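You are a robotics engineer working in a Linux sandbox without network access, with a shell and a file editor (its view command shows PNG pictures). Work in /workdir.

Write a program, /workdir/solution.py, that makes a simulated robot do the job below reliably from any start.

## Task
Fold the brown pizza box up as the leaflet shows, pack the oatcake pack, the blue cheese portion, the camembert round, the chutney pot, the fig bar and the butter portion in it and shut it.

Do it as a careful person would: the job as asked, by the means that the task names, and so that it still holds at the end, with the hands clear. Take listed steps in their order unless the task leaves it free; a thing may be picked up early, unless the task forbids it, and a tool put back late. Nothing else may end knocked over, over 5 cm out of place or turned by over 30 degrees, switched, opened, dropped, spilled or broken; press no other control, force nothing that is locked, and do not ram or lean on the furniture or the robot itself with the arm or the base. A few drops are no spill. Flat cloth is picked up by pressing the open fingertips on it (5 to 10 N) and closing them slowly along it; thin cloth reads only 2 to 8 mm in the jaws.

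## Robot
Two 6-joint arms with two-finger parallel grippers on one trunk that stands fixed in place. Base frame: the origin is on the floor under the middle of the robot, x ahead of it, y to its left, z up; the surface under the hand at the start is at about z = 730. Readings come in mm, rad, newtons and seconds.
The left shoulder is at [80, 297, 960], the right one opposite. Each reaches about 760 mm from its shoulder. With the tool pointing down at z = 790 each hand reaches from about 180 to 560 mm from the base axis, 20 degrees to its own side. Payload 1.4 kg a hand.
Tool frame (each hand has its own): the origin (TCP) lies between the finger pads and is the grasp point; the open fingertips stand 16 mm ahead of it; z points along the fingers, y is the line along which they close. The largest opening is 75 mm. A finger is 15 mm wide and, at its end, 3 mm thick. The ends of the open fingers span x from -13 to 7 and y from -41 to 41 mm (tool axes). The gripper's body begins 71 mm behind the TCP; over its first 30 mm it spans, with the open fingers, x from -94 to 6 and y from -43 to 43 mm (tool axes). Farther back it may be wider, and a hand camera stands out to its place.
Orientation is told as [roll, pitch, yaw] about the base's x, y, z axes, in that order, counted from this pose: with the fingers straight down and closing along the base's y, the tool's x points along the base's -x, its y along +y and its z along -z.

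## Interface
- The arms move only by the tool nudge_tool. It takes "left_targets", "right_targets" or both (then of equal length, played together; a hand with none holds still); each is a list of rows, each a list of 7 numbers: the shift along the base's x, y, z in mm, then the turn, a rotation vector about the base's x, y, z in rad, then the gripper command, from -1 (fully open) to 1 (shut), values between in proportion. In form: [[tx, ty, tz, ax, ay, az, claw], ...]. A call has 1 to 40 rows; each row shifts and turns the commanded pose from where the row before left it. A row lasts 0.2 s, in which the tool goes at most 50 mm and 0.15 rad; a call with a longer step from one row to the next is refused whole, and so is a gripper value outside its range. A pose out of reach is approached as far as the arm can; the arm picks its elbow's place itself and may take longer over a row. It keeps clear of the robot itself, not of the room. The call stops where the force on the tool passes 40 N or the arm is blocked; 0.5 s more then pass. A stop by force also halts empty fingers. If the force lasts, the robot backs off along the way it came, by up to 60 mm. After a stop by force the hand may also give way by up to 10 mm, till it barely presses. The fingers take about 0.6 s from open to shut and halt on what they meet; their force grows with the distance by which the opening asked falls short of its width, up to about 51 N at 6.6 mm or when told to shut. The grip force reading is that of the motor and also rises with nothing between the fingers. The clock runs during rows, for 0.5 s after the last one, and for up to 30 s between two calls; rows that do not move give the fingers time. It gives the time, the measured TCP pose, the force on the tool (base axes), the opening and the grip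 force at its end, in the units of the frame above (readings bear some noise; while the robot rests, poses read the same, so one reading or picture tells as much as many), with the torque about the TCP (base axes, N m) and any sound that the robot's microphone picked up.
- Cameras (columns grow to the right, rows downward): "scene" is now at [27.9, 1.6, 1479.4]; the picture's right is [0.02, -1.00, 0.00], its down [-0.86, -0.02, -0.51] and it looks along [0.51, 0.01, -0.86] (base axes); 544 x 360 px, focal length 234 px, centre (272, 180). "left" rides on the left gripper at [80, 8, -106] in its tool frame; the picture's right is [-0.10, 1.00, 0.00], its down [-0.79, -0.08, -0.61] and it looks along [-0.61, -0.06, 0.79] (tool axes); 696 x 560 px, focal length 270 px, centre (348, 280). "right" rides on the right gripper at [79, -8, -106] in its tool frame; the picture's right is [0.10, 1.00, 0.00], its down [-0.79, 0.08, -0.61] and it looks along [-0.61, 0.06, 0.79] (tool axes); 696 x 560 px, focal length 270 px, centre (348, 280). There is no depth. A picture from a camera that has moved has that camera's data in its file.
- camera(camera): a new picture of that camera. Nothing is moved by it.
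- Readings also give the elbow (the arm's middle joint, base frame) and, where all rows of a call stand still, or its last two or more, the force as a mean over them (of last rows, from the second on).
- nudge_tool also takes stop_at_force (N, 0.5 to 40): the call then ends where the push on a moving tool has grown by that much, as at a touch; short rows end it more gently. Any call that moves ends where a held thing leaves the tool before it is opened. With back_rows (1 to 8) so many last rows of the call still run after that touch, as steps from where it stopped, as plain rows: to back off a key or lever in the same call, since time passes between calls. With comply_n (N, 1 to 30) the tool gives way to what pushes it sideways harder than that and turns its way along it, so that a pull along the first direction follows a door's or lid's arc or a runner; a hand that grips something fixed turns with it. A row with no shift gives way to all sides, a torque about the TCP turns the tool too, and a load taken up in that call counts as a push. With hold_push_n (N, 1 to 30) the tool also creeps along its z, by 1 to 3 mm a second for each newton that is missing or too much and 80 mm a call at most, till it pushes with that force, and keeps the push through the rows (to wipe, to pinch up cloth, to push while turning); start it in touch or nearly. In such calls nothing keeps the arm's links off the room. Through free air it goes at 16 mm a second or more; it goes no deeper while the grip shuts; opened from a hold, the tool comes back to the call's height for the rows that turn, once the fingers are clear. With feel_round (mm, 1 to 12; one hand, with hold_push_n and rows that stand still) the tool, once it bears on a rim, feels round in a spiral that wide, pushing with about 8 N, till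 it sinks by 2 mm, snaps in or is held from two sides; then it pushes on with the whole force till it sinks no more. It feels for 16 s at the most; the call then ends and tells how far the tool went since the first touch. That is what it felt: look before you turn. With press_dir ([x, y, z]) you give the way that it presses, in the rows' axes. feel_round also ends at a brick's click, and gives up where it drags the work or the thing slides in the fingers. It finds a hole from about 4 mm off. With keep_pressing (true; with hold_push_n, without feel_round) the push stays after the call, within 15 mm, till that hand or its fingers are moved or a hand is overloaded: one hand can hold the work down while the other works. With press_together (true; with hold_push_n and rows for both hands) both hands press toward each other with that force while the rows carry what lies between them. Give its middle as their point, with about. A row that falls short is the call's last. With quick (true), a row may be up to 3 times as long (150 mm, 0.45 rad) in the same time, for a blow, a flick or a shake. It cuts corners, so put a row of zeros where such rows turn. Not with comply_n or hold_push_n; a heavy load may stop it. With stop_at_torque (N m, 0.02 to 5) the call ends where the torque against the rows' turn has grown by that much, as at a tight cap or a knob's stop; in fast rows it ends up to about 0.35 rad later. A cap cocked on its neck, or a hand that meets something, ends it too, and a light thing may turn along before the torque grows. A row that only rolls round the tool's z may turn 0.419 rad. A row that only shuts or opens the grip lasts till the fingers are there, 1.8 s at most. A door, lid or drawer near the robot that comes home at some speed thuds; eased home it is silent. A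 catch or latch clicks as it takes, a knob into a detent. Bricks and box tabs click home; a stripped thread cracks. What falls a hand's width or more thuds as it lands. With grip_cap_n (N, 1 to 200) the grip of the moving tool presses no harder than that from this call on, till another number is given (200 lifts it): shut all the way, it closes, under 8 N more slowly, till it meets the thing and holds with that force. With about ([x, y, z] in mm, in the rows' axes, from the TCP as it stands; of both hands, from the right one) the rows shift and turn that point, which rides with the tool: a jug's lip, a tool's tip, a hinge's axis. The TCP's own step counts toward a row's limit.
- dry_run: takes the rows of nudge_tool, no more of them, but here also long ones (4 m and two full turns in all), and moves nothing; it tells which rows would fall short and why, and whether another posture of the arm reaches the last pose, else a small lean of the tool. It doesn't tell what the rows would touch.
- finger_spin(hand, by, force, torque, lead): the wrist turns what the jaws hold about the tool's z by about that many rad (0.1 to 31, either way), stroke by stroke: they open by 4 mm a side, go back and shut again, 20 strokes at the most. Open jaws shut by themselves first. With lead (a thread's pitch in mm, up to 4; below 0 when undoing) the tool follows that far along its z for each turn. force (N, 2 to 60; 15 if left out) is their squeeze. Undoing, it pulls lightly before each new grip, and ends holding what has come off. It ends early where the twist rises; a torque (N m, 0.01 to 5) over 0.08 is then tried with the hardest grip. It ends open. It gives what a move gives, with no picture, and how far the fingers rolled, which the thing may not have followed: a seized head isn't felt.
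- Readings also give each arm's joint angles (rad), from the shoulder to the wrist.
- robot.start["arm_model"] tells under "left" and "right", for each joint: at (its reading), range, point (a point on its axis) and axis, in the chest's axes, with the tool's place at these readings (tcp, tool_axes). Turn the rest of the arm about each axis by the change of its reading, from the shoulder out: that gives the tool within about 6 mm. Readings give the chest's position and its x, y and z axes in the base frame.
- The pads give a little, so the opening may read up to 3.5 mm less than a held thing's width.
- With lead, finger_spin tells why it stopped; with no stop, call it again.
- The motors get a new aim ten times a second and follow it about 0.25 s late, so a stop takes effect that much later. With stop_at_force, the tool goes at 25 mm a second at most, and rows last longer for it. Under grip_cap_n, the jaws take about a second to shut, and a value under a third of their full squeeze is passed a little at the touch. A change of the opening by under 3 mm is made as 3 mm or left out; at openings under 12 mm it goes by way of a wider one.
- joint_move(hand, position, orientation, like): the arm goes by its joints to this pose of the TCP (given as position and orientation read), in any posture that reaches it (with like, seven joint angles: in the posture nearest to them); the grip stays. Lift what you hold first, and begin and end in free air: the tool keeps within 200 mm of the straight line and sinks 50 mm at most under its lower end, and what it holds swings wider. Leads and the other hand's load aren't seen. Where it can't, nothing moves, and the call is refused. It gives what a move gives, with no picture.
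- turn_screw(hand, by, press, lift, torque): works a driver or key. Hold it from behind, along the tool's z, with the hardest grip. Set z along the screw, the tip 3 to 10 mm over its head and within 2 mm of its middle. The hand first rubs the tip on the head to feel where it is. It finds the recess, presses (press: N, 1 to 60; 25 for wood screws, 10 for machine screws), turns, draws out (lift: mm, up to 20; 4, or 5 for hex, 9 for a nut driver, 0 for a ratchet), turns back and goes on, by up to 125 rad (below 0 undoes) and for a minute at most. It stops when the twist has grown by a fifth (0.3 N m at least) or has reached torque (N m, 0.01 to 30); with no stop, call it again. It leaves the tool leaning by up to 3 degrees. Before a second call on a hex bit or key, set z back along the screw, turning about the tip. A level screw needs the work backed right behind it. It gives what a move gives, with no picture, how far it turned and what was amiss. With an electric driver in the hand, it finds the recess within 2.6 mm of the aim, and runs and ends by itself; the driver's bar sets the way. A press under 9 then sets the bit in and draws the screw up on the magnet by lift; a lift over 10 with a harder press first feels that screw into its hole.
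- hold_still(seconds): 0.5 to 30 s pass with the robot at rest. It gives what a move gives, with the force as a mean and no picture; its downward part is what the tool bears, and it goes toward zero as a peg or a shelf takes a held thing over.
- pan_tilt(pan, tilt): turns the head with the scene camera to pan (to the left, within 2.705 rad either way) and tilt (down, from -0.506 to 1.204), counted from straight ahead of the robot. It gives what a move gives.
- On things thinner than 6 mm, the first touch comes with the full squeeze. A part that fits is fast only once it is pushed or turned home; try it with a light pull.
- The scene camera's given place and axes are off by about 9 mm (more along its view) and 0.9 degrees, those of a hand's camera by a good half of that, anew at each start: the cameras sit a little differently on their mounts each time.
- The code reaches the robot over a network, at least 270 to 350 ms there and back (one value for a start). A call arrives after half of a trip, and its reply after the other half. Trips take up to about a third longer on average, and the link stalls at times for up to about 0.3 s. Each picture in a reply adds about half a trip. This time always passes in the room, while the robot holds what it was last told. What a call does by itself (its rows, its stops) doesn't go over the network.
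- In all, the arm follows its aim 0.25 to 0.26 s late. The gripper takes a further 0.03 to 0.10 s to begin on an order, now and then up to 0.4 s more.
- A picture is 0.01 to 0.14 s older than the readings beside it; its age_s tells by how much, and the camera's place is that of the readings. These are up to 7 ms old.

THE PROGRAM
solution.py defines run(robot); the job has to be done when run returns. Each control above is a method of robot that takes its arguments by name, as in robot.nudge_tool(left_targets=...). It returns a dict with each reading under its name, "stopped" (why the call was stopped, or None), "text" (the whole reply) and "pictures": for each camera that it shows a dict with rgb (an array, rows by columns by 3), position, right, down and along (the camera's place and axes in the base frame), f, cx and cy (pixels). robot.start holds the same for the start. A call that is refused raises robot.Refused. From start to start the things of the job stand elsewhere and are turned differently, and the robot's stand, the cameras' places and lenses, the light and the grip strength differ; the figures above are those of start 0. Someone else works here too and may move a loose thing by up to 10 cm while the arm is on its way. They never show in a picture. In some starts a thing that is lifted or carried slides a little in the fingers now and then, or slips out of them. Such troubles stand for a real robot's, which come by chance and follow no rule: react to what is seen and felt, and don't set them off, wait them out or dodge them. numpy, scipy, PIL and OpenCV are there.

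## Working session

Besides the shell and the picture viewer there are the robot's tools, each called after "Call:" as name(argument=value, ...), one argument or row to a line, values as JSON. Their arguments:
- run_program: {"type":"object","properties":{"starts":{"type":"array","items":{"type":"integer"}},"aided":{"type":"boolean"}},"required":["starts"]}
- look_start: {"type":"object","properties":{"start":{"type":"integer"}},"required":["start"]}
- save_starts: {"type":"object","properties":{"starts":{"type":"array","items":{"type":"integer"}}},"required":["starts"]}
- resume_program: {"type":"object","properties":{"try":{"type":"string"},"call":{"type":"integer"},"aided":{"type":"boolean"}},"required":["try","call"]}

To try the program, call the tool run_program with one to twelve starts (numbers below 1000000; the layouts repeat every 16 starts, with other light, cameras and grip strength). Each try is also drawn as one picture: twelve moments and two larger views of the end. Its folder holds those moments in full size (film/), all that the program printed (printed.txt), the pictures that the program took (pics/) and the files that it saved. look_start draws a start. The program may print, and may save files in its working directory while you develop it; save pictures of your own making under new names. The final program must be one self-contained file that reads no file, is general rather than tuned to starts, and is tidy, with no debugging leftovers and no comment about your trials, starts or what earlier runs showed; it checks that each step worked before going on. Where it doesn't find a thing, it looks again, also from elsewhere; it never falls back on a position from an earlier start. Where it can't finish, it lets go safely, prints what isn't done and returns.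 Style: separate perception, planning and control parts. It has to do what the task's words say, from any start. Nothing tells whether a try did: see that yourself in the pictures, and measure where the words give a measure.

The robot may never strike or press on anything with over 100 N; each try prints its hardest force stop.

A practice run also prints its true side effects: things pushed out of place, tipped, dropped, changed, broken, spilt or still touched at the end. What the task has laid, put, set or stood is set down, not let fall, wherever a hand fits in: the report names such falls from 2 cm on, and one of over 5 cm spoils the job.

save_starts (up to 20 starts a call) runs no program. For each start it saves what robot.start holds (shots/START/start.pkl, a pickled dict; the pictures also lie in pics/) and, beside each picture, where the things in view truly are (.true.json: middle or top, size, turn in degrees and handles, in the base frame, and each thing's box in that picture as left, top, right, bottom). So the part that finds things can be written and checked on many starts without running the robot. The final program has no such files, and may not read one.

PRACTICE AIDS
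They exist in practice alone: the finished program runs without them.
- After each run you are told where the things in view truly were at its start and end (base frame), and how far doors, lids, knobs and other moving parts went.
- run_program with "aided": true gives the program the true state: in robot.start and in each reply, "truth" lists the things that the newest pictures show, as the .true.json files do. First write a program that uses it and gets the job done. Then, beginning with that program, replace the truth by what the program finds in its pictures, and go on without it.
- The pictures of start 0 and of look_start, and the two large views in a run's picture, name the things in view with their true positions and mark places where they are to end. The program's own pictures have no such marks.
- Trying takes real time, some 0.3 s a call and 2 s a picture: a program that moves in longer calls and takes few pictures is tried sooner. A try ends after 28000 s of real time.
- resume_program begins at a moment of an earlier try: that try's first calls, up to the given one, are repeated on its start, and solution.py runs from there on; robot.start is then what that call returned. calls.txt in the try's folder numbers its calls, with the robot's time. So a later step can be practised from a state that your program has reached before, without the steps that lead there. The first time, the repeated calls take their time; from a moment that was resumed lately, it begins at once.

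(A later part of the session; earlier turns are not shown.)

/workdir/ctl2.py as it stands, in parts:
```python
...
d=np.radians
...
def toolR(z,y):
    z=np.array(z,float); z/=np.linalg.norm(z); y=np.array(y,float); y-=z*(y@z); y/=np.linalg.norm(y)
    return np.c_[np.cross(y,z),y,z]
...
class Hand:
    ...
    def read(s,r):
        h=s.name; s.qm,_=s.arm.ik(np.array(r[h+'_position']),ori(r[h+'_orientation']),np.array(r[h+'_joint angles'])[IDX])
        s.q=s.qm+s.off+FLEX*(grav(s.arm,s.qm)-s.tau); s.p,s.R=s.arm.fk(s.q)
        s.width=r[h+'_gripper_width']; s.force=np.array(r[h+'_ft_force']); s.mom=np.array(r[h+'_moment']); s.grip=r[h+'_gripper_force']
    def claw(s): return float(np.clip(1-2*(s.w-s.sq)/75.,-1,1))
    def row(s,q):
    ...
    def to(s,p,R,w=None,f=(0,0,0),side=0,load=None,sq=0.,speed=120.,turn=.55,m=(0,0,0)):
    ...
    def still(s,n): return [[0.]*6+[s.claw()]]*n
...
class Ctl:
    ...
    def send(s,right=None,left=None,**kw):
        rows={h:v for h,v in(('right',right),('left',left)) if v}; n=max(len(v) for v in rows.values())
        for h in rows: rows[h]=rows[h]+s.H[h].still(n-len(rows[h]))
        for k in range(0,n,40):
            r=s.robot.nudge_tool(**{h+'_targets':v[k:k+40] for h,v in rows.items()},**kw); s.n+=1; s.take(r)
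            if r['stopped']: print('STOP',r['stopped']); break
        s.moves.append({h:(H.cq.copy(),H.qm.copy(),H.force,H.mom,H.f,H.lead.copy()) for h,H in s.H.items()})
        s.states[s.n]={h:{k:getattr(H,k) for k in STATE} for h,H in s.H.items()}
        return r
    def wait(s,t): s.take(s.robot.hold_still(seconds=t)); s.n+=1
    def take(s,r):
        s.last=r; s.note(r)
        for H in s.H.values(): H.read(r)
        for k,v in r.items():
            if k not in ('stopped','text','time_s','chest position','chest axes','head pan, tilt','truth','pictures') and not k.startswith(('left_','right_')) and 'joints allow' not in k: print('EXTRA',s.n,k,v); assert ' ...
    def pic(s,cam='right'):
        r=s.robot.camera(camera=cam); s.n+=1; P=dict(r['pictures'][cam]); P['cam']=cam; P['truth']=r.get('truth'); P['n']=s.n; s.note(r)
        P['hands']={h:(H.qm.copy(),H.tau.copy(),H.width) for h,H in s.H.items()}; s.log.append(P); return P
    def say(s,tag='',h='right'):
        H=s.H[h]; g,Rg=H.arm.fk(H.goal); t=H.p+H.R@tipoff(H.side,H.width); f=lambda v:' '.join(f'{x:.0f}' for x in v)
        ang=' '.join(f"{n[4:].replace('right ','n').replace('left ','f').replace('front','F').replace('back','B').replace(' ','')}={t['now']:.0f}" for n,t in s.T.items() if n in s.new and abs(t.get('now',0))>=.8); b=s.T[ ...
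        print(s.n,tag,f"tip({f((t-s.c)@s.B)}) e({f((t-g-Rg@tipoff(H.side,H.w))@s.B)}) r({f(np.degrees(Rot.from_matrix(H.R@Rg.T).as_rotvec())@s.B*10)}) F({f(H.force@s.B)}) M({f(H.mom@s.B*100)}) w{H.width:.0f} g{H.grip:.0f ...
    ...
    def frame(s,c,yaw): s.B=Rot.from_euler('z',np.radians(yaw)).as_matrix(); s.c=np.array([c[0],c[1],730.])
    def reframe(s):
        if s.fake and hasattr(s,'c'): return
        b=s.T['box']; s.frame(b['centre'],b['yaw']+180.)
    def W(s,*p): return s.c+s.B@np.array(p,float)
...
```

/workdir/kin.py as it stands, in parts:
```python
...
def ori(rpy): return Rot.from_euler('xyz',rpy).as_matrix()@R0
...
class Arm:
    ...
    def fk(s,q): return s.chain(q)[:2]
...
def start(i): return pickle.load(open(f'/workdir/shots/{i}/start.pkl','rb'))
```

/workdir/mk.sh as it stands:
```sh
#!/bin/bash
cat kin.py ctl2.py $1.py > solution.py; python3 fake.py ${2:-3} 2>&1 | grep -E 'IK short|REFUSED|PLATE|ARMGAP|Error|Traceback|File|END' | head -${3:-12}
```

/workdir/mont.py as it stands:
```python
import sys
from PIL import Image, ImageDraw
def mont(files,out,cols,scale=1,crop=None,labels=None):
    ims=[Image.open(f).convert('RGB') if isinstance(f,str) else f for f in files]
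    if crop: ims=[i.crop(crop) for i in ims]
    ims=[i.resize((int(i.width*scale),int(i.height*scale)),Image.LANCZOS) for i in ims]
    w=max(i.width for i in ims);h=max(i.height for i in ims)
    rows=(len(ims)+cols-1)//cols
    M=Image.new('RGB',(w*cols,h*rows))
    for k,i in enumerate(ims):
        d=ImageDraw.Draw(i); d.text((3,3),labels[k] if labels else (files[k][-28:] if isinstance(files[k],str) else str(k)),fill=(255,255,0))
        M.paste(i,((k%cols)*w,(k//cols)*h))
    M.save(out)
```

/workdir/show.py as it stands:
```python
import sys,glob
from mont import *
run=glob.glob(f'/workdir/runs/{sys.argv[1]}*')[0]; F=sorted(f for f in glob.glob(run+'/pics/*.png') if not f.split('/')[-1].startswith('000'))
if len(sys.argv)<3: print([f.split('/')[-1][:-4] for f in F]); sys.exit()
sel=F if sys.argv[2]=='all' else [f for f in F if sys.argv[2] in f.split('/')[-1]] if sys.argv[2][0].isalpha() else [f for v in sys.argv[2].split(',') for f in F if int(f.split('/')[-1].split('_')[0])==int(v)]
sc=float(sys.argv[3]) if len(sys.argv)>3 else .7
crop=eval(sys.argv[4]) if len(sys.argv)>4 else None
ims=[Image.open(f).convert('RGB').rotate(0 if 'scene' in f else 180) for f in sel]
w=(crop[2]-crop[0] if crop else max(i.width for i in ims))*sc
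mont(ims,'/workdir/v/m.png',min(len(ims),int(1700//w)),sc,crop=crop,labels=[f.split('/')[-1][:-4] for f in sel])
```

View /workdir/runs/022_start3/film.png

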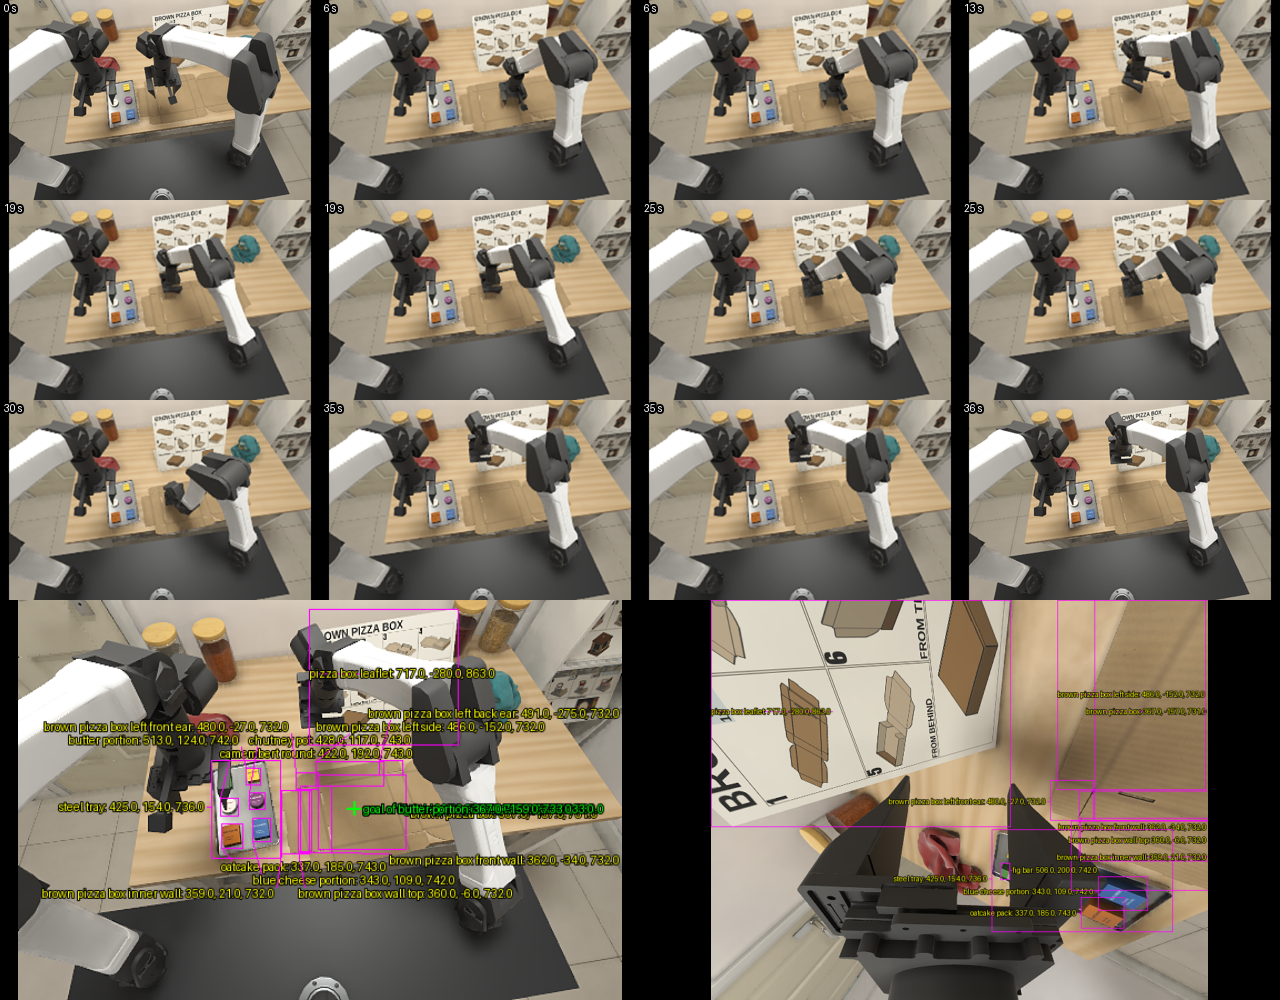

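```bash
cd /workdir; python3 show.py 022; python3 show.py 022 right 1.0 "(140,150,560,480)"
```

```text
['010_right', '014_right', '016_right', '018_right', '021_right', '023_right', '025_right', '030_right']
```

View /workdir/v/m.png

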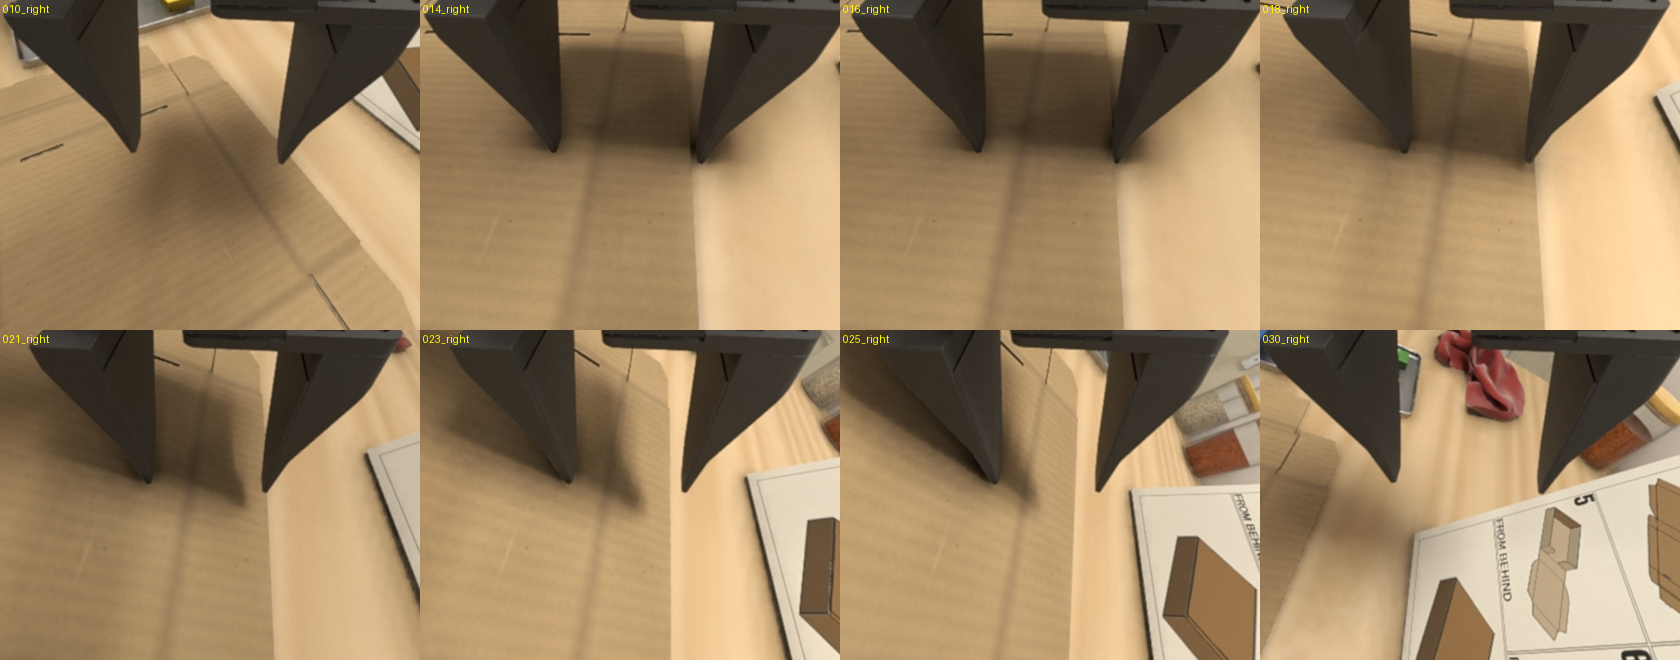

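```bash
cd /workdir; cat > e18.py <<'E'
def run(robot):
    C=Ctl(robot,('022',9)); H=C.Rt; C.frame([365,-158],3.); W=C.W
    def RR(t): return toolR(C.B@[np.sin(d(t)),0,-np.cos(d(t))],-C.B@[1,0,0])
    a=20.; N=30; x=94-a; y=-10; F=[0,0,-N]
    C.send(H.to(W(x,y,3),RR(-3),f=F,side=1,load=.3)); C.say('press')
    C.send(H.to(W(x,y,3),RR(-3),68,f=F,side=1,load=.3,sq=10)+H.still(2),grip_cap_n=22); C.pic(); C.say('closed')
    for ph in(-3,-1,1,3,5,8,12,20,35):
        a=H.width-49 if ph==-3 else a
        th=ph+np.degrees(np.arcsin(a*np.sin(d(ph))/49)); w=49*np.cos(d(th-ph))+a*np.cos(d(ph))
        C.send(H.to(W(94-a,y,3),RR(ph),w,f=F,side=1,sq=8,turn=.2)); C.pic(); C.say(f'ph{ph} th{th:.0f} w{w:.0f}')
        if H.grip<2: break
    C.send(H.to(W(94-a,y,3),RR(ph),75,f=[0,0,-4],side=1),grip_cap_n=200); C.say('open')
    C.send(H.to(W(94-a,y,50),RR(ph),side=1)+H.to(W(60,y,70),RR(0),side=1)); C.pic(); C.say('up')
E
./mk.sh e18 3
```

```text
END 8 10.0
```

Call:
resume_program(
  try="022_start3",
  call=9,
  aided=true,
)

```text
start 3: the program ran to its end; ended at 39 s after 20 calls; force stops 1, the hardest at 40 N; side effects: none; picture: runs/023_start3/film.png
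truly, at the start (base frame, mm): brown pizza box middle [419.0, -136.0, 731.0], turned -179.0 degrees; oatcake pack middle [337.0, 185.0, 743.0], turned -85.0 degrees; brown pizza box inside top [419.0, -138.0, 733.0], turned -179.0 degrees; blue cheese portion middle [343.0, 109.0, 742.0], turned -85.0 degrees; camembert round middle [422.0, 192.0, 743.0], turned -85.0 degrees; chutney pot middle [428.0, 117.0, 743.0], turned -85.0 degrees; fig bar middle [506.0, 200.0, 742.0], turned -85.0 degrees; butter portion middle [513.0, 124.0, 742.0], turned -85.0 degrees; brown pizza box right front ear middle [297.0, -14.0, 731.0], turned to -0.0 degrees (shut 90.0, open 0.0); brown pizza box right side middle [300.0, -139.0, 731.0], turned to 0.0 degrees (shut 90.0, open 0.0); brown pizza box front wall middle [415.0, -12.0, 731.0], turned to -0.0 degrees (shut 90.0, open 0.0); brown pizza box wall top middle [415.0, 15.0, 731.0], turned to -0.0 degrees (shut 90.0, open 0.0); brown pizza box inner wall middle [414.0, 43.0, 731.0], turned to 0.0 degrees (shut 90.0, open 0.0); brown pizza box right back ear middle [303.0, -262.0, 731.0], turned to 0.0 degrees (shut 90.0, open 0.0); steel tray middle [425.0, 154.0, 736.0], turned -85.0 degrees; brown pizza box left front ear middle [534.0, -8.0, 731.0], turned to -0.0 degrees (shut 90.0, open 0.0)
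truly, at the end (base frame, mm): brown pizza box middle [364.0, -158.0, 731.0], turned -177.0 degrees; oatcake pack middle [337.0, 185.0, 743.0], turned -85.0 degrees; brown pizza box inside top [364.0, -160.0, 733.0], turned -177.0 degrees; blue cheese portion middle [343.0, 109.0, 742.0], turned -85.0 degrees; camembert round middle [422.0, 192.0, 743.0], turned -85.0 degrees; chutney pot middle [428.0, 117.0, 743.0], turned -85.0 degrees; fig bar middle [506.0, 200.0, 742.0], turned -85.0 degrees; butter portion middle [513.0, 124.0, 742.0], turned -85.0 degrees; brown pizza box left side middle [483.0, -152.0, 734.0], turned to 4.9 degrees (shut 90.0, open 0.0); brown pizza box left back ear middle [489.0, -275.0, 734.0], turned to 0.3 degrees (shut 90.0, open 0.0); brown pizza box left front ear middle [476.0, -27.0, 734.0], turned to 0.1 degrees (shut 90.0, open 0.0); pizza box leaflet middle [717.0, -280.0, 863.0], turned -85.0 degrees; brown pizza box back wall middle [371.0, -282.0, 732.0], turned to 0.1 degrees (shut 90.0, open 0.0); brown pizza box front wall middle [358.0, -34.0, 732.0], turned to 0.1 degrees (shut 90.0, open 0.0); brown pizza box wall top middle [356.0, -7.0, 732.0], turned to -0.0 degrees (shut 90.0, open 0.0); brown pizza box inner wall middle [355.0, 21.0, 732.0], turned to -0.0 degrees (shut 90.0, open 0.0)
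truly, parts that move: brown pizza box right front ear turns from 90 (shut) to 0 (open) degrees: -0 at the start, -0 to -0 on the way, -0 at the end; brown pizza box right side turns from 90 (shut) to 0 (open) degrees: 0 at the start, 0 to 0.2 on the way, 0.2 at the end; brown pizza box front wall turns from 90 (shut) to 0 (open) degrees: -0 at the start, -0 to 0.2 on the way, 0.1 at the end; brown pizza box wall top turns from 90 (shut) to 0 (open) degrees: -0 at the start, -0 to -0 on the way, -0 at the end; brown pizza box inner wall turns from 90 (shut) to 0 (open) degrees: 0 at the start, 0 to 0 on the way, -0 at the end; brown pizza box right back ear turns from 90 (shut) to 0 (open) degrees: 0 at the start, 0 to 0.2 on the way, 0.2 at the end; brown pizza box left front ear turns from 90 (shut) to 0 (open) degrees: -0 at the start, -0 to 0.2 on the way, 0.1 at the end; brown pizza box back wall turns from 90 (shut) to 0 (open) degrees: -0 at the start, -0 to 0.2 on the way, 0.1 at the end
10 press tip(72 -10 -4) e(-2 -0 -7) r(-3 2 2) F(-4 -2 30) M(-0 -99 5) w74 g0 |  [365 -158 3 t0]
12 closed tip(76 -9 -0) e(2 1 -3) r(2 -10 2) F(6 2 27) M(-36 86 0) w70 g20 | fside=1 [367 -158 3 t0]
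14 ph-3 th-4 w70 tip(77 -8 1) e(4 2 -2) r(3 -11 1) F(-4 -2 26) M(-1 72 8) w70 g19 | fside=1 [367 -158 3 t0]
16 ph-1 th-1 w70 tip(77 -8 1) e(4 2 -2) r(6 -8 2) F(3 0 28) M(-1 102 7) w69 g18 | fside=4 [367 -158 3 t0]
18 ph1 th1 w70 tip(76 -9 0) e(2 1 -3) r(8 -4 2) F(2 -0 27) M(-9 104 13) w69 g18 | fside=6 [367 -158 3 t0]
20 ph3 th4 w70 tip(76 -8 0) e(3 2 -3) r(9 -3 2) F(4 1 27) M(-5 104 11) w69 g20 | fside=9 [367 -158 3 t0]
22 ph5 th7 w70 tip(76 -9 0) e(3 1 -3) r(9 -7 2) F(4 -0 27) M(-5 110 10) w69 g18 | fside=12 [367 -158 3 t0]
24 ph8 th11 w69 tip(77 -9 0) e(4 1 -3) r(9 -6 2) F(4 -1 27) M(-4 102 14) w68 g19 | fside=16 [367 -158 3 t0]
EXTRA 25 stops so far 1, the hardest at 40 N
EXTRA 25 stopped in row 2 (right hand) the force on the tool passed its limit at 40 N (the readings are from after the stop); the commanded pose is now the measured one
STOP stopped in row 2 (right hand): the force on the tool passed its limit at 40 N (the readings are from after the stop); the commanded pose is now the measured one
26 ph12 th17 w69 tip(87 -8 4) e(14 2 1) r(11 -26 1) F(-1 -1 4) M(6 13 -1) w62 g0 | fside=5 [365 -158 3 t0]
EXTRA 27 stops so far 1, the hardest at 40 N
27 open tip(142 -3 43) e(69 7 40) r(0 -117 18) F(0 1 -4) M(12 2 -2) w73 g0 | fside=5 [364 -158 3 t0]
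EXTRA 28 stops so far 1, the hardest at 40 N
29 up tip(149 -0 131) e(89 10 61) r(5 -171 22) F(-8 -3 -0) M(-7 -7 1) w73 g0 | fside=5 [364 -158 3 t0]
```

```bash
cd /workdir; python3 - <<'E'
s=open('ctl2.py').read()
s=s.replace("""            if r['stopped']: print('STOP',r['stopped']); break
""","""            if r['stopped']:
                print('STOP',r['stopped'][:70])
                for h in rows: s.H[h].resync(r)
                break
""")
s=s.replace("""    def claw(s):""","""    def resync(s,r):
        s.tau=np.zeros(6); s.read(r); s.cp,s.cR=np.array(r[s.name+'_position']),ori(r[s.name+'_orientation']); s.cq=s.qm.copy(); s.u=s.qm.copy(); s.goal=s.q.copy(); s.lead=np.zeros(6); s.f=np.zeros(3); s.m=np.zeros(3)
    def claw(s):""")
s=s.replace("and 'joints allow' not in k:","and 'joints allow' not in k and not k.startswith('stop'):")
open('ctl2.py','w').write(s)
E
cat > e19.py <<'E'
def run(robot):
    C=Ctl(robot,('022',9)); H=C.Rt; C.frame([365,-158],3.); W=C.W
    def RR(t): return toolR(C.B@[np.sin(d(t)),0,-np.cos(d(t))],-C.B@[1,0,0])
    a=20.; N=23; x=94-a; y=-10; F=[0,0,-N]
    C.send(H.to(W(x,y,3),RR(-3),f=F,side=1,load=.3)); C.say('press')
    C.send(H.to(W(x,y,3),RR(-3),68,f=F,side=1,load=.5,sq=10)+H.still(2),grip_cap_n=21); C.pic(); C.say('closed')
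    for ph in(0,8,20,35,45):
        a=H.width-49 if ph==0 else a
        th=ph+np.degrees(np.arcsin(a*np.sin(d(ph))/49)); w=49*np.cos(d(th-ph))+a*np.cos(d(ph))
        C.send(H.to(W(94-a,y,3),RR(ph),w,f=F,side=1,sq=8,turn=.2)); C.pic(); C.say(f'ph{ph} th{th:.0f} w{w:.0f}')
        if H.grip<2: break
    C.send(H.to(W(94-a,y,3),RR(ph),75,f=[0,0,-10],side=1),grip_cap_n=200); C.say('open')
    C.send(H.to(W(94-a,y,15),RR(ph),side=1)+H.to(W(66,y,60),RR(0),side=1)); C.pic(); C.say('up')
    C.reframe(); a=28.
    C.send(H.to(W(94-a,y,10),RR(0),side=1,speed=80)+H.to(W(94-a,y,3),RR(0),f=[0,0,-18],side=1)); C.pic(); C.say('press2')
    F=[0,0,-18]; t0=40
    for t1 in(70,100,125,140,150):
        rows=[]
        for th in np.linspace(t0,t1,4)[1:]:
            ph=np.interp(th,[40,150],[0,35]); w=a*np.cos(d(ph))+49*np.cos(d(th-ph))+3*np.sin(d(th-ph))
            rows+=H.to(W(94-a,y,3),RR(ph),w,f=F,side=1,turn=.3,speed=40)
        C.send(rows+H.still(1)); C.pic(); C.say(f'th{th:.0f} w{w:.0f}'); t0=t1
    C.send(H.to(W(94-a,y,3),RR(ph),0,f=F,side=1,speed=40)+H.still(2),grip_cap_n=25); C.pic(); C.say('shut')
    C.send(H.to(W(94-a,y,3),RR(15),60,f=F,side=1,speed=60),grip_cap_n=200); C.pic(); C.say('open')
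    C.send(H.to(W(94-a,y,10),RR(10),side=1)+H.to(W(66,y,80),RR(0),side=1)); C.pic(); C.say('up')
    C.wait(20); C.pic(); C.say('later')
E
./mk.sh e19 3
```

```text
END 28 26.6
```

Call:
resume_program(
  try="022_start3",
  call=9,
  aided=true,
)

```text
start 3: the program ran to its end; ended at 73 s after 30 calls; force stops 0; side effects: none; picture: runs/024_start3/film.png
truly, at the start (base frame, mm): brown pizza box middle [419.0, -136.0, 731.0], turned -179.0 degrees; oatcake pack middle [337.0, 185.0, 743.0], turned -85.0 degrees; brown pizza box inside top [419.0, -138.0, 733.0], turned -179.0 degrees; blue cheese portion middle [343.0, 109.0, 742.0], turned -85.0 degrees; camembert round middle [422.0, 192.0, 743.0], turned -85.0 degrees; chutney pot middle [428.0, 117.0, 743.0], turned -85.0 degrees; fig bar middle [506.0, 200.0, 742.0], turned -85.0 degrees; butter portion middle [513.0, 124.0, 742.0], turned -85.0 degrees; brown pizza box right front ear middle [297.0, -14.0, 731.0], turned to -0.0 degrees (shut 90.0, open 0.0); brown pizza box right side middle [300.0, -139.0, 731.0], turned to 0.0 degrees (shut 90.0, open 0.0); brown pizza box front wall middle [415.0, -12.0, 731.0], turned to -0.0 degrees (shut 90.0, open 0.0); brown pizza box wall top middle [415.0, 15.0, 731.0], turned to -0.0 degrees (shut 90.0, open 0.0); brown pizza box inner wall middle [414.0, 43.0, 731.0], turned to 0.0 degrees (shut 90.0, open 0.0); brown pizza box right back ear middle [303.0, -262.0, 731.0], turned to 0.0 degrees (shut 90.0, open 0.0); steel tray middle [425.0, 154.0, 736.0], turned -85.0 degrees; brown pizza box left front ear middle [534.0, -8.0, 731.0], turned to -0.0 degrees (shut 90.0, open 0.0)
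truly, at the end (base frame, mm): brown pizza box middle [365.0, -158.0, 731.0], turned -177.0 degrees; oatcake pack middle [337.0, 185.0, 743.0], turned -85.0 degrees; brown pizza box inside top [365.0, -160.0, 733.0], turned -177.0 degrees; blue cheese portion middle [343.0, 109.0, 742.0], turned -85.0 degrees; camembert round middle [422.0, 192.0, 743.0], turned -85.0 degrees; chutney pot middle [428.0, 117.0, 743.0], turned -85.0 degrees; fig bar middle [506.0, 200.0, 742.0], turned -85.0 degrees; butter portion middle [513.0, 124.0, 742.0], turned -85.0 degrees; brown pizza box left side middle [484.0, -152.0, 732.0], turned to 0.5 degrees (shut 90.0, open 0.0); brown pizza box left back ear middle [489.0, -276.0, 732.0], turned to 0.4 degrees (shut 90.0, open 0.0); brown pizza box left front ear middle [477.0, -28.0, 732.0], turned to 0.2 degrees (shut 90.0, open 0.0); brown pizza box back wall middle [371.0, -282.0, 732.0], turned to 0.0 degrees (shut 90.0, open 0.0); brown pizza box front wall middle [359.0, -35.0, 732.0], turned to 0.1 degrees (shut 90.0, open 0.0); brown pizza box wall top middle [358.0, -7.0, 732.0], turned to 0.0 degrees (shut 90.0, open 0.0); brown pizza box right side middle [247.0, -164.0, 732.0], turned to 0.1 degrees (shut 90.0, open 0.0); brown pizza box inner wall middle [356.0, 21.0, 732.0], turned to -0.0 degrees (shut 90.0, open 0.0)
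truly, parts that move: brown pizza box right front ear turns from 90 (shut) to 0 (open) degrees: -0 at the start, -0 to -0 on the way, -0 at the end; brown pizza box right side turns from 90 (shut) to 0 (open) degrees: 0 at the start, 0 to 0.2 on the way, 0.1 at the end; brown pizza box front wall turns from 90 (shut) to 0 (open) degrees: -0 at the start, -0 to 0.1 on the way, 0.1 at the end; brown pizza box wall top turns from 90 (shut) to 0 (open) degrees: -0 at the start, -0 to -0 on the way, 0 at the end; brown pizza box inner wall turns from 90 (shut) to 0 (open) degrees: 0 at the start, 0 to 0 on the way, -0 at the end; brown pizza box right back ear turns from 90 (shut) to 0 (open) degrees: 0 at the start, 0 to 0 on the way, 0 at the end; brown pizza box left front ear turns from 90 (shut) to 0 (open) degrees: -0 at the start, -0 to 0.2 on the way, 0.2 at the end; brown pizza box left side turns from 90 (shut) to 0 (open) degrees: 0.1 at the start, -0.1 to 4.7 on the way, 0.5 at the end
10 press tip(74 -8 0) e(0 2 -3) r(1 -5 1) F(-3 -2 24) M(2 -94 1) w74 g0 |  [365 -158 3 t0]
12 closed tip(77 -8 0) e(3 2 -3) r(1 -11 1) F(5 1 20) M(-15 71 0) w70 g20 |  [367 -158 3 t0]
14 ph0 th0 w70 tip(77 -8 1) e(4 2 -2) r(7 -7 2) F(5 1 20) M(-2 87 4) w70 g19 | fside=5 [367 -158 3 t0]
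16 ph8 th11 w70 tip(81 -8 1) e(8 2 -2) r(9 -12 1) F(4 1 20) M(2 56 7) w64 g0 |  [365 -158 3 t0]
17 open tip(80 -10 1) e(7 0 -2) r(8 -18 -1) F(-5 -2 5) M(-3 0 -5) w73 g0 |  [365 -158 3 t0]
19 up tip(67 -10 53) e(1 0 -7) r(-0 0 -0) F(-4 0 -1) M(-3 -9 0) w73 g0 |  [364 -158 3 t0]
21 press2 tip(65 -9 -0) e(-1 1 -3) r(2 3 2) F(0 1 20) M(-6 -3 0) w73 g0 |  [364 -158 3 t0]
23 th70 w54 tip(68 -7 1) e(2 3 -2) r(13 -7 2) F(6 1 14) M(0 43 4) w54 g0 |  [365 -158 3 t0]
25 th100 w37 tip(69 -7 2) e(3 3 -1) r(12 -9 5) F(4 0 15) M(-2 19 11) w36 g0 |  [366 -158 3 t0]
27 th125 w21 tip(68 -8 2) e(2 2 -1) r(12 -5 5) F(5 -0 13) M(-3 1 9) w20 g0 |  [367 -158 3 t0]
29 th140 w11 tip(68 -9 2) e(2 1 -1) r(10 0 4) F(5 -1 13) M(-6 -1 19) w10 g0 |  [367 -158 3 t0]
31 th150 w5 tip(68 -9 2) e(2 1 -1) r(5 -2 2) F(2 -0 18) M(3 -8 17) w3 g0 |  [367 -158 3 t0]
33 shut tip(67 -9 2) e(1 1 -1) r(8 -3 2) F(2 -1 18) M(3 -12 15) w0 g38 |  [367 -158 3 t0]
35 open tip(71 -8 1) e(5 2 -2) r(2 -9 -4) F(-2 -0 17) M(-9 24 -14) w59 g0 |  [367 -158 3 t0]
37 up tip(75 -7 84) e(9 3 4) r(9 -26 -0) F(-6 -2 1) M(-3 -9 -9) w60 g0 |  [365 -158 3 t0]
39 later tip(66 -10 81) e(-0 -0 1) r(3 -1 0) F(-5 -1 1) M(-4 -4 -6) w60 g0 |  [365 -158 3 t0]
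```

```bash
cd /workdir; python3 - <<'E'
s=open('e19.py').read()
s=s.replace("N=23","N=26").replace("sq=10)+H.still(2),grip_cap_n=21","sq=70)+H.still(2),grip_cap_n=18").replace("sq=8,turn=.2","sq=70,turn=.12 if ph<10 else .25").replace("if H.grip<2: break","if H.width<40: return")
open('e19.py','w').write(s)
E
./mk.sh e19 3
```

```text
END 5 6.6000000000000005
```

Call:
resume_program(
  try="022_start3",
  call=9,
  aided=true,
)

```text
start 3: the program ran to its end; ended at 32 s after 11 calls; force stops 1, the hardest at 40 N; side effects: none; picture: runs/025_start3/film.png
truly, at the start (base frame, mm): brown pizza box middle [419.0, -136.0, 731.0], turned -179.0 degrees; oatcake pack middle [337.0, 185.0, 743.0], turned -85.0 degrees; brown pizza box inside top [419.0, -138.0, 733.0], turned -179.0 degrees; blue cheese portion middle [343.0, 109.0, 742.0], turned -85.0 degrees; camembert round middle [422.0, 192.0, 743.0], turned -85.0 degrees; chutney pot middle [428.0, 117.0, 743.0], turned -85.0 degrees; fig bar middle [506.0, 200.0, 742.0], turned -85.0 degrees; butter portion middle [513.0, 124.0, 742.0], turned -85.0 degrees; brown pizza box right front ear middle [297.0, -14.0, 731.0], turned to -0.0 degrees (shut 90.0, open 0.0); brown pizza box right side middle [300.0, -139.0, 731.0], turned to 0.0 degrees (shut 90.0, open 0.0); brown pizza box front wall middle [415.0, -12.0, 731.0], turned to -0.0 degrees (shut 90.0, open 0.0); brown pizza box wall top middle [415.0, 15.0, 731.0], turned to -0.0 degrees (shut 90.0, open 0.0); brown pizza box inner wall middle [414.0, 43.0, 731.0], turned to 0.0 degrees (shut 90.0, open 0.0); brown pizza box right back ear middle [303.0, -262.0, 731.0], turned to 0.0 degrees (shut 90.0, open 0.0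); steel tray middle [425.0, 154.0, 736.0], turned -85.0 degrees; brown pizza box left front ear middle [534.0, -8.0, 731.0], turned to -0.0 degrees (shut 90.0, open 0.0)
truly, at the end (base frame, mm): brown pizza box middle [352.0, -159.0, 731.0], turned -176.0 degrees; oatcake pack middle [337.0, 185.0, 743.0], turned -85.0 degrees; brown pizza box inside top [352.0, -161.0, 733.0], turned -176.0 degrees; blue cheese portion middle [343.0, 109.0, 742.0], turned -85.0 degrees; camembert round middle [422.0, 192.0, 743.0], turned -85.0 degrees; chutney pot middle [428.0, 117.0, 743.0], turned -85.0 degrees; fig bar middle [506.0, 200.0, 742.0], turned -85.0 degrees; butter portion middle [513.0, 124.0, 742.0], turned -85.0 degrees; brown pizza box left side middle [470.0, -151.0, 736.0], turned to 10.6 degrees (shut 90.0, open 0.0); brown pizza box left back ear middle [478.0, -274.0, 736.0], turned to 0.2 degrees (shut 90.0, open 0.0); brown pizza box left front ear middle [461.0, -26.0, 736.0], turned to 0.2 degrees (shut 90.0, open 0.0); brown pizza box back wall middle [361.0, -283.0, 732.0], turned to 0.0 degrees (shut 90.0, open 0.0); brown pizza box front wall middle [344.0, -36.0, 732.0], turned to 0.4 degrees (shut 90.0, open 0.0); brown pizza box wall top middle [342.0, -8.0, 732.0], turned to -0.0 degrees (shut 90.0, open 0.0); brown pizza box inner wall middle [340.0, 19.0, 732.0], turned to -0.0 degrees (shut 90.0, open 0.0); brown pizza box right side middle [234.0, -167.0, 732.0], turned to 0.1 degrees (shut 90.0, open 0.0)
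truly, parts that move: brown pizza box right front ear turns from 90 (shut) to 0 (open) degrees: -0 at the start, -0 to -0 on the way, -0 at the end; brown pizza box right side turns from 90 (shut) to 0 (open) degrees: 0 at the start, 0 to 0.1 on the way, 0.1 at the end; brown pizza box front wall turns from 90 (shut) to 0 (open) degrees: -0 at the start, -0 to 0.4 on the way, 0.4 at the end; brown pizza box wall top turns from 90 (shut) to 0 (open) degrees: -0 at the start, -0 to -0 on the way, -0 at the end; brown pizza box inner wall turns from 90 (shut) to 0 (open) degrees: 0 at the start, 0 to 0 on the way, -0 at the end; brown pizza box right back ear turns from 90 (shut) to 0 (open) degrees: 0 at the start, 0 to 0 on the way, 0 at the end; brown pizza box left front ear turns from 90 (shut) to 0 (open) degrees: -0 at the start, -0 to 0.2 on the way, 0.2 at the end; brown pizza box left side turns from 90 (shut) to 0 (open) degrees: 0.1 at the start, 0.1 to 30.8 on the way, 10.6 at the end
10 press tip(73 -9 -0) e(-1 1 -3) r(-1 -3 1) F(-2 -2 28) M(5 -111 9) w74 g0 |  [365 -158 3 t0]
STOP stopped in row 2 (right hand): the force on the tool passed its limit 
12 closed tip(76 -9 -2) e(-1 -0 0) r(0 0 0) F(5 2 3) M(-3 14 -2) w70 g2 |  [366 -158 3 t0]
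14 ph0 th0 w70 tip(79 -9 -1) e(6 1 -4) r(5 -2 2) F(4 0 28) M(-7 96 8) w63 g16 | fside=4 [364 -158 3 t0]
16 ph8 th11 w70 tip(80 -9 -0) e(7 1 -3) r(10 -5 2) F(4 1 23) M(-9 95 6) w63 g15 | fside=15 [364 -158 3 t0]
18 ph20 th29 w69 tip(81 -9 1) e(9 1 -2) r(12 -8 4) F(3 -1 22) M(-1 56 19) w59 g10 | fside=31 [364 -158 3 t0]
STOP stopped in row 6 (right hand): the arm was blocked (hand on something 
20 ph35 th50 w65 tip(85 -8 1) e(20 -0 13) r(0 0 0) F(1 2 -0) M(2 -4 3) w17 g0 | fside=11 [352 -159 4 t0]
```

```bash
cd /workdir; cat > an25.py <<'E'
from kin import *
import glob
np.set_printoptions(precision=2,suppress=True,linewidth=170)
A=Arm(start(3),'right')
for r in('022','023','024','025'):
    M=pickle.load(open(glob.glob(f'runs/{r}*')[0]+'/moves.pkl','rb'))
    for k,m in enumerate(M):
        cq,qm,F,Mo,f,lead=m['right']
        if abs(f[2])<15: continue
        p,R=A.fk(cq); p2,R2=A.fk(qm)
        print(r,k,f[2],(p-p2).round(),np.linalg.norm(p-p2).round(),np.linalg.norm(Rot.from_matrix(R@R2.T).as_rotvec()).round(2),cq-qm)
E
python3 an25.py; grep -h -i -o "blocked[^']*" runs/0*/printed.txt | sort | uniq -c
```

```text
022 8 -24.0 [-41.   2. -70.] 82.0 0.15 [ 0.    0.14  0.06 -0.08 -0.1  -0.02]
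022 9 -24.0 [-37.   5. -57.] 68.0 0.14 [ 0.    0.11  0.06 -0.07 -0.1  -0.  ]
022 10 -24.0 [-43.  -4. -51.] 67.0 0.15 [ 0.01  0.1   0.06 -0.03 -0.07  0.03]
022 11 -24.0 [-71. -14. -51.] 89.0 0.26 [ 0.01  0.09  0.07  0.08 -0.09  0.05]
022 12 -24.0 [-102.  -28.  -63.] 123.0 0.39 [ 0.01  0.09  0.07  0.21 -0.12  0.07]
022 13 -24.0 [-124.  -47.  -93.] 162.0 0.55 [ 0.01  0.13  0.08  0.34 -0.15  0.07]
023 0 -30.0 [-46.   3. -81.] 93.0 0.17 [ 0.    0.16  0.07 -0.11 -0.12 -0.02]
023 1 -30.0 [-43.   5. -71.] 84.0 0.16 [ 0.    0.14  0.07 -0.1  -0.12 -0.  ]
023 2 -30.0 [-11.   9. -66.] 68.0 0.07 [ 0.    0.13  0.04 -0.17 -0.07 -0.01]
023 3 -30.0 [-27.   4. -68.] 74.0 0.08 [ 0.01  0.12  0.07 -0.15 -0.07  0.01]
023 4 -30.0 [-32.   2. -67.] 74.0 0.1 [ 0.01  0.12  0.07 -0.13 -0.07  0.02]
023 5 -30.0 [-39.   0. -65.] 76.0 0.12 [ 0.01  0.12  0.08 -0.1  -0.07  0.02]
023 6 -30.0 [-46.  -1. -64.] 79.0 0.15 [ 0.01  0.13  0.07 -0.07 -0.08  0.03]
023 7 -30.0 [-57.  -5. -63.] 85.0 0.19 [ 0.01  0.12  0.08 -0.04 -0.09  0.04]
023 8 -30.0 [-77. -10. -67.] 103.0 0.28 [ 0.01  0.13  0.07  0.04 -0.11  0.04]
024 0 -23.0 [-37.   2. -68.] 78.0 0.14 [ 0.    0.14  0.05 -0.08 -0.09 -0.02]
024 1 -23.0 [-27.   3. -54.] 61.0 0.1 [ 0.    0.09  0.06 -0.09 -0.07 -0.01]
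024 2 -23.0 [-22.   2. -51.] 56.0 0.06 [ 0.01  0.09  0.06 -0.11 -0.05  0.01]
024 3 -23.0 [-45.  -4. -49.] 66.0 0.15 [ 0.01  0.09  0.06 -0.01 -0.07  0.03]
024 6 -18.0 [-18.   1. -50.] 53.0 0.07 [-0.    0.1   0.04 -0.1  -0.06 -0.01]
024 7 -18.0 [-38.  -6. -36.] 53.0 0.13 [ 0.01  0.07  0.04  0.01 -0.05  0.03]
024 8 -18.0 [-59. -13. -38.] 72.0 0.22 [ 0.01  0.07  0.04  0.1  -0.07  0.04]
024 9 -18.0 [-73. -19. -42.] 86.0 0.28 [ 0.01  0.06  0.05  0.15 -0.09  0.05]
024 10 -18.0 [-80. -23. -46.] 95.0 0.31 [ 0.01  0.07  0.06  0.17 -0.1   0.06]
024 11 -18.0 [-89. -30. -56.] 110.0 0.36 [ 0.01  0.09  0.06  0.19 -0.12  0.06]
024 12 -18.0 [-90. -30. -56.] 110.0 0.36 [ 0.01  0.09  0.05  0.2  -0.12  0.06]
024 13 -18.0 [-53.  -9. -46.] 71.0 0.22 [-0.01  0.09  0.04  0.06 -0.1   0.  ]
025 0 -26.0 [-41.   2. -75.] 86.0 0.15 [ 0.    0.15  0.06 -0.09 -0.1  -0.02]
025 2 -26.0 [-35.   3. -70.] 78.0 0.11 [ 0.01  0.13  0.07 -0.13 -0.08  0.01]
025 3 -26.0 [-49.  -4. -54.] 73.0 0.16 [ 0.01  0.1   0.07 -0.03 -0.07  0.03]
025 4 -26.0 [-84. -15. -56.] 101.0 0.3 [ 0.01  0.1   0.07  0.11 -0.1   0.06]
      1 blocked (hand on something 
      2 blocked (hand on something outside); the commanded pose is now the measured one
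```

```bash
cd /workdir
cat >> ctl2.py <<'E'
def pinch(C,H,c,e,L,th0,th1,name,a=None,N=18,S=12,phmax=35,pull=0,cam='right',sgn=1,verbose=True):
    """c: crease point on the card's top (base frame), e: outward unit vector"""
    e=np.array(e,float); up=np.array([0,0,1.])
    def RR(t): return toolR(e*np.sin(d(t))-up*np.cos(d(t)),-sgn*e)
    def wv(th,ph): return a*np.cos(d(ph))+L*np.cos(d(th-ph))+3*np.sin(d(th-ph)),-a*np.sin(d(ph))+L*np.sin(d(th-ph))-3*np.cos(d(th-ph))
    if a is None: a=min(69-L*np.cos(d(th0))-3*np.sin(d(th0)),40)
    p=c-a*e; F=-N*up-pull*e; ph=-3 if th0<20 else 0
    C.send(H.to(p+up*(20+L*np.sin(d(th0))),RR(ph),75,side=sgn)+H.to(p+up*5,RR(ph),side=sgn,speed=60))
    C.send(H.to(p,RR(ph),f=-N*up,side=sgn,load=sgn*(.4 if th0<20 else 1))); w,v0=wv(th0,ph)
    C.send(H.to(p,RR(ph),w-1,f=F,side=sgn,load=sgn*(.6 if th0<20 else 1),sq=8)+H.still(2),grip_cap_n=S); C.pic(cam); C.say(f'{name} closed',H.name)
    a=H.width-(w-a)+1; p=c-a*e; v0=max(v0,0); rows=[]; T=np.linspace(th0,th1,int((th1-th0)/(2.5 if th0<5 else 5))+1)[1:]
    for k,th in enumerate(T):
        P=np.linspace(-3,phmax,200); P=P[P>=ph-.01]; ph=P[np.argmin(abs(wv(th,P)[1]-(v0 if th0>5 else wv(th0,-3)[1])))]
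        rows+=H.to(p,RR(ph),max(wv(th,ph)[0],0),f=F,side=sgn,sq=15)
        if k==len(T)//2 or k==len(T)-1: C.send(rows+H.still(1)); rows=[]; C.pic(cam); C.say(f'{name} th{th:.0f} ph{ph:.0f} w{H.w:.0f} a{a:.0f}',H.name)
    r=max(0.6*(th1-12),th0); ph2=min(ph,max(r-35,0) if r>20 else ph)
    C.send(H.to(p,RR(ph2),min(wv(r,ph2)[0]+10,75),f=-8*up,side=sgn,speed=60),grip_cap_n=200)
    C.send(H.to(p+up*5,RR(ph2),side=sgn)+H.to(p+up*60,RR(0),side=sgn)); C.pic(cam); C.say(f'{name} up',H.name)
E
cat > e20.py <<'E'
def run(robot):
    C=Ctl(robot,('022',9)); H=C.Rt; C.frame([365,-158],3.); W=C.W
    ang=lambda n,k: k if C.fake else C.T['box '+n]['now']
    pinch(C,H,W(94,-10,3),C.B[:,0],49,0,38,'s1',N=22,S=15,pull=3); C.reframe()
    t=ang('left side',15)
    if t<8: return
    pinch(C,H,W(94,-10,3),C.B[:,0],49,t,110,'s2',N=18,S=12,pull=2); C.reframe()
    t=ang('left side',58)
    pinch(C,H,W(94,-10,3),C.B[:,0],49,t,160,'s3',N=18,S=14,pull=2); C.reframe()
    C.wait(20); C.pic(); C.say('later')
E
./mk.sh e20 3
```

```text
END 35 48.00000000000001
```

Call:
resume_program(
  try="022_start3",
  call=9,
  aided=true,
)

```text
start 3: the program ran to its end; ended at 92 s after 35 calls; force stops 0; side effects: none; picture: runs/026_start3/film.png
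truly, at the start (base frame, mm): brown pizza box middle [419.0, -136.0, 731.0], turned -179.0 degrees; oatcake pack middle [337.0, 185.0, 743.0], turned -85.0 degrees; brown pizza box inside top [419.0, -138.0, 733.0], turned -179.0 degrees; blue cheese portion middle [343.0, 109.0, 742.0], turned -85.0 degrees; camembert round middle [422.0, 192.0, 743.0], turned -85.0 degrees; chutney pot middle [428.0, 117.0, 743.0], turned -85.0 degrees; fig bar middle [506.0, 200.0, 742.0], turned -85.0 degrees; butter portion middle [513.0, 124.0, 742.0], turned -85.0 degrees; brown pizza box right front ear middle [297.0, -14.0, 731.0], turned to -0.0 degrees (shut 90.0, open 0.0); brown pizza box right side middle [300.0, -139.0, 731.0], turned to 0.0 degrees (shut 90.0, open 0.0); brown pizza box front wall middle [415.0, -12.0, 731.0], turned to -0.0 degrees (shut 90.0, open 0.0); brown pizza box wall top middle [415.0, 15.0, 731.0], turned to -0.0 degrees (shut 90.0, open 0.0); brown pizza box inner wall middle [414.0, 43.0, 731.0], turned to 0.0 degrees (shut 90.0, open 0.0); brown pizza box right back ear middle [303.0, -262.0, 731.0], turned to 0.0 degrees (shut 90.0, open 0.0); steel tray middle [425.0, 154.0, 736.0], turned -85.0 degrees; brown pizza box left front ear middle [534.0, -8.0, 731.0], turned to -0.0 degrees (shut 90.0, open 0.0)
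truly, at the end (base frame, mm): brown pizza box middle [308.0, -168.0, 731.0], turned -172.0 degrees; oatcake pack middle [337.0, 185.0, 743.0], turned -85.0 degrees; brown pizza box inside top [308.0, -170.0, 733.0], turned -172.0 degrees; blue cheese portion middle [343.0, 109.0, 742.0], turned -85.0 degrees; camembert round middle [422.0, 192.0, 743.0], turned -85.0 degrees; chutney pot middle [428.0, 117.0, 743.0], turned -85.0 degrees; fig bar middle [506.0, 200.0, 742.0], turned -85.0 degrees; butter portion middle [513.0, 124.0, 742.0], turned -85.0 degrees; brown pizza box left side middle [422.0, -153.0, 744.0], turned to 31.8 degrees (shut 90.0, open 0.0); brown pizza box left back ear middle [438.0, -275.0, 744.0], turned to 0.2 degrees (shut 90.0, open 0.0); brown pizza box left front ear middle [405.0, -29.0, 744.0], turned to 0.2 degrees (shut 90.0, open 0.0); brown pizza box back wall middle [324.0, -291.0, 732.0], turned to 0.2 degrees (shut 90.0, open 0.0); brown pizza box front wall middle [291.0, -46.0, 732.0], turned to 0.5 degrees (shut 90.0, open 0.0); brown pizza box wall top middle [288.0, -18.0, 732.0], turned to -0.1 degrees (shut 90.0, open 0.0); brown pizza box left lid wing middle [448.0, -397.0, 732.0], turned to 0.1 degrees (shut 90.0, open 0.0); brown pizza box inner wall middle [284.0, 9.0, 732.0], turned to -0.0 degrees (shut 90.0, open 0.0)
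truly, parts that move: brown pizza box right front ear turns from 90 (shut) to 0 (open) degrees: -0 at the start, -0 to -0 on the way, -0 at the end; brown pizza box right side turns from 90 (shut) to 0 (open) degrees: 0 at the start, 0 to 0.1 on the way, 0.1 at the end; brown pizza box front wall turns from 90 (shut) to 0 (open) degrees: -0 at the start, -0 to 0.6 on the way, 0.5 at the end; brown pizza box wall top turns from 90 (shut) to 0 (open) degrees: -0 at the start, -0.1 to -0 on the way, -0.1 at the end; brown pizza box inner wall turns from 90 (shut) to 0 (open) degrees: 0 at the start, 0 to 0 on the way, -0 at the end; brown pizza box right back ear turns from 90 (shut) to 0 (open) degrees: 0 at the start, 0 to 0 on the way, 0 at the end; brown pizza box left front ear turns from 90 (shut) to 0 (open) degrees: -0 at the start, -0 to 0.2 on the way, 0.2 at the end; brown pizza box left side turns from 90 (shut) to 0 (open) degrees: 0.1 at the start, 0.1 to 62.5 on the way, 31.8 at the end
13 s1 closed tip(76 -8 0) e(2 2 -3) r(1 -5 0) F(5 -0 19) M(-13 30 8) w69 g14 |  [366 -158 3 t0]
15 s1 th20 ph11 w69 a21 tip(76 -9 1) e(3 1 -2) r(8 -5 1) F(7 0 18) M(-2 76 12) w68 g14 | fside=21 [366 -158 3 t0]
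17 s1 th38 ph24 w67 a21 tip(80 -9 2) e(7 1 -1) r(12 -8 3) F(7 -1 16) M(-10 30 11) w60 g2 | fside=13 [362 -159 3 t0]
20 s1 up tip(84 -7 64) e(11 3 1) r(7 -28 -3) F(-7 -1 1) M(-4 -9 -4) w73 g0 | fside=13 [358 -159 3 t0]
24 s2 closed tip(76 -7 1) e(3 3 -2) r(7 -13 3) F(7 1 15) M(-13 51 -1) w69 g8 | fside=14 [360 -159 3 t0]
26 s2 th64 ph32 w62 a23 tip(75 -7 2) e(3 3 -1) r(16 4 3) F(5 -0 13) M(1 19 3) w49 g1 | fside=45 [339 -162 5 t0]
28 s2 th110 ph35 w34 a23 tip(75 -7 3) e(3 3 -0) r(16 -14 0) F(5 -1 19) M(18 32 7) w45 g11 | fside=48 [336 -163 5 t0]
31 s2 up tip(83 -8 65) e(12 2 2) r(7 -29 -2) F(-7 -2 1) M(-3 -6 -6) w72 g0 | fside=24 [333 -163 5 t0]
35 s3 closed tip(71 -8 1) e(0 2 -2) r(6 -1 0) F(6 -0 17) M(-0 53 4) w71 g9 | fside=25 [333 -163 5 t0]
37 s3 th95 ph35 w48 a26 tip(71 -9 3) e(2 1 0) r(13 1 0) F(6 -1 16) M(7 18 8) w43 g12 | fside=58 [307 -168 8 t0]
STOP stopped in row 14 (right hand): the arm was blocked; the commanded pos
39 s3 th160 ph35 w0 a26 tip(69 -7 2) e(-17 0 -13) r(0 0 0) F(-1 -0 3) M(13 25 4) w42 g10 | fside=62 [307 -168 8 t0]
42 s3 up tip(71 -13 57) e(2 -3 -6) r(-0 -9 4) F(-5 -2 1) M(-4 -5 -5) w63 g0 | fside=32 [308 -168 8 t0]
44 later tip(85 -17 58) e(-8 -5 -5) r(-3 17 4) F(-4 -0 1) M(-5 -6 -6) w63 g0 | fside=32 [308 -168 8 t0]
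```

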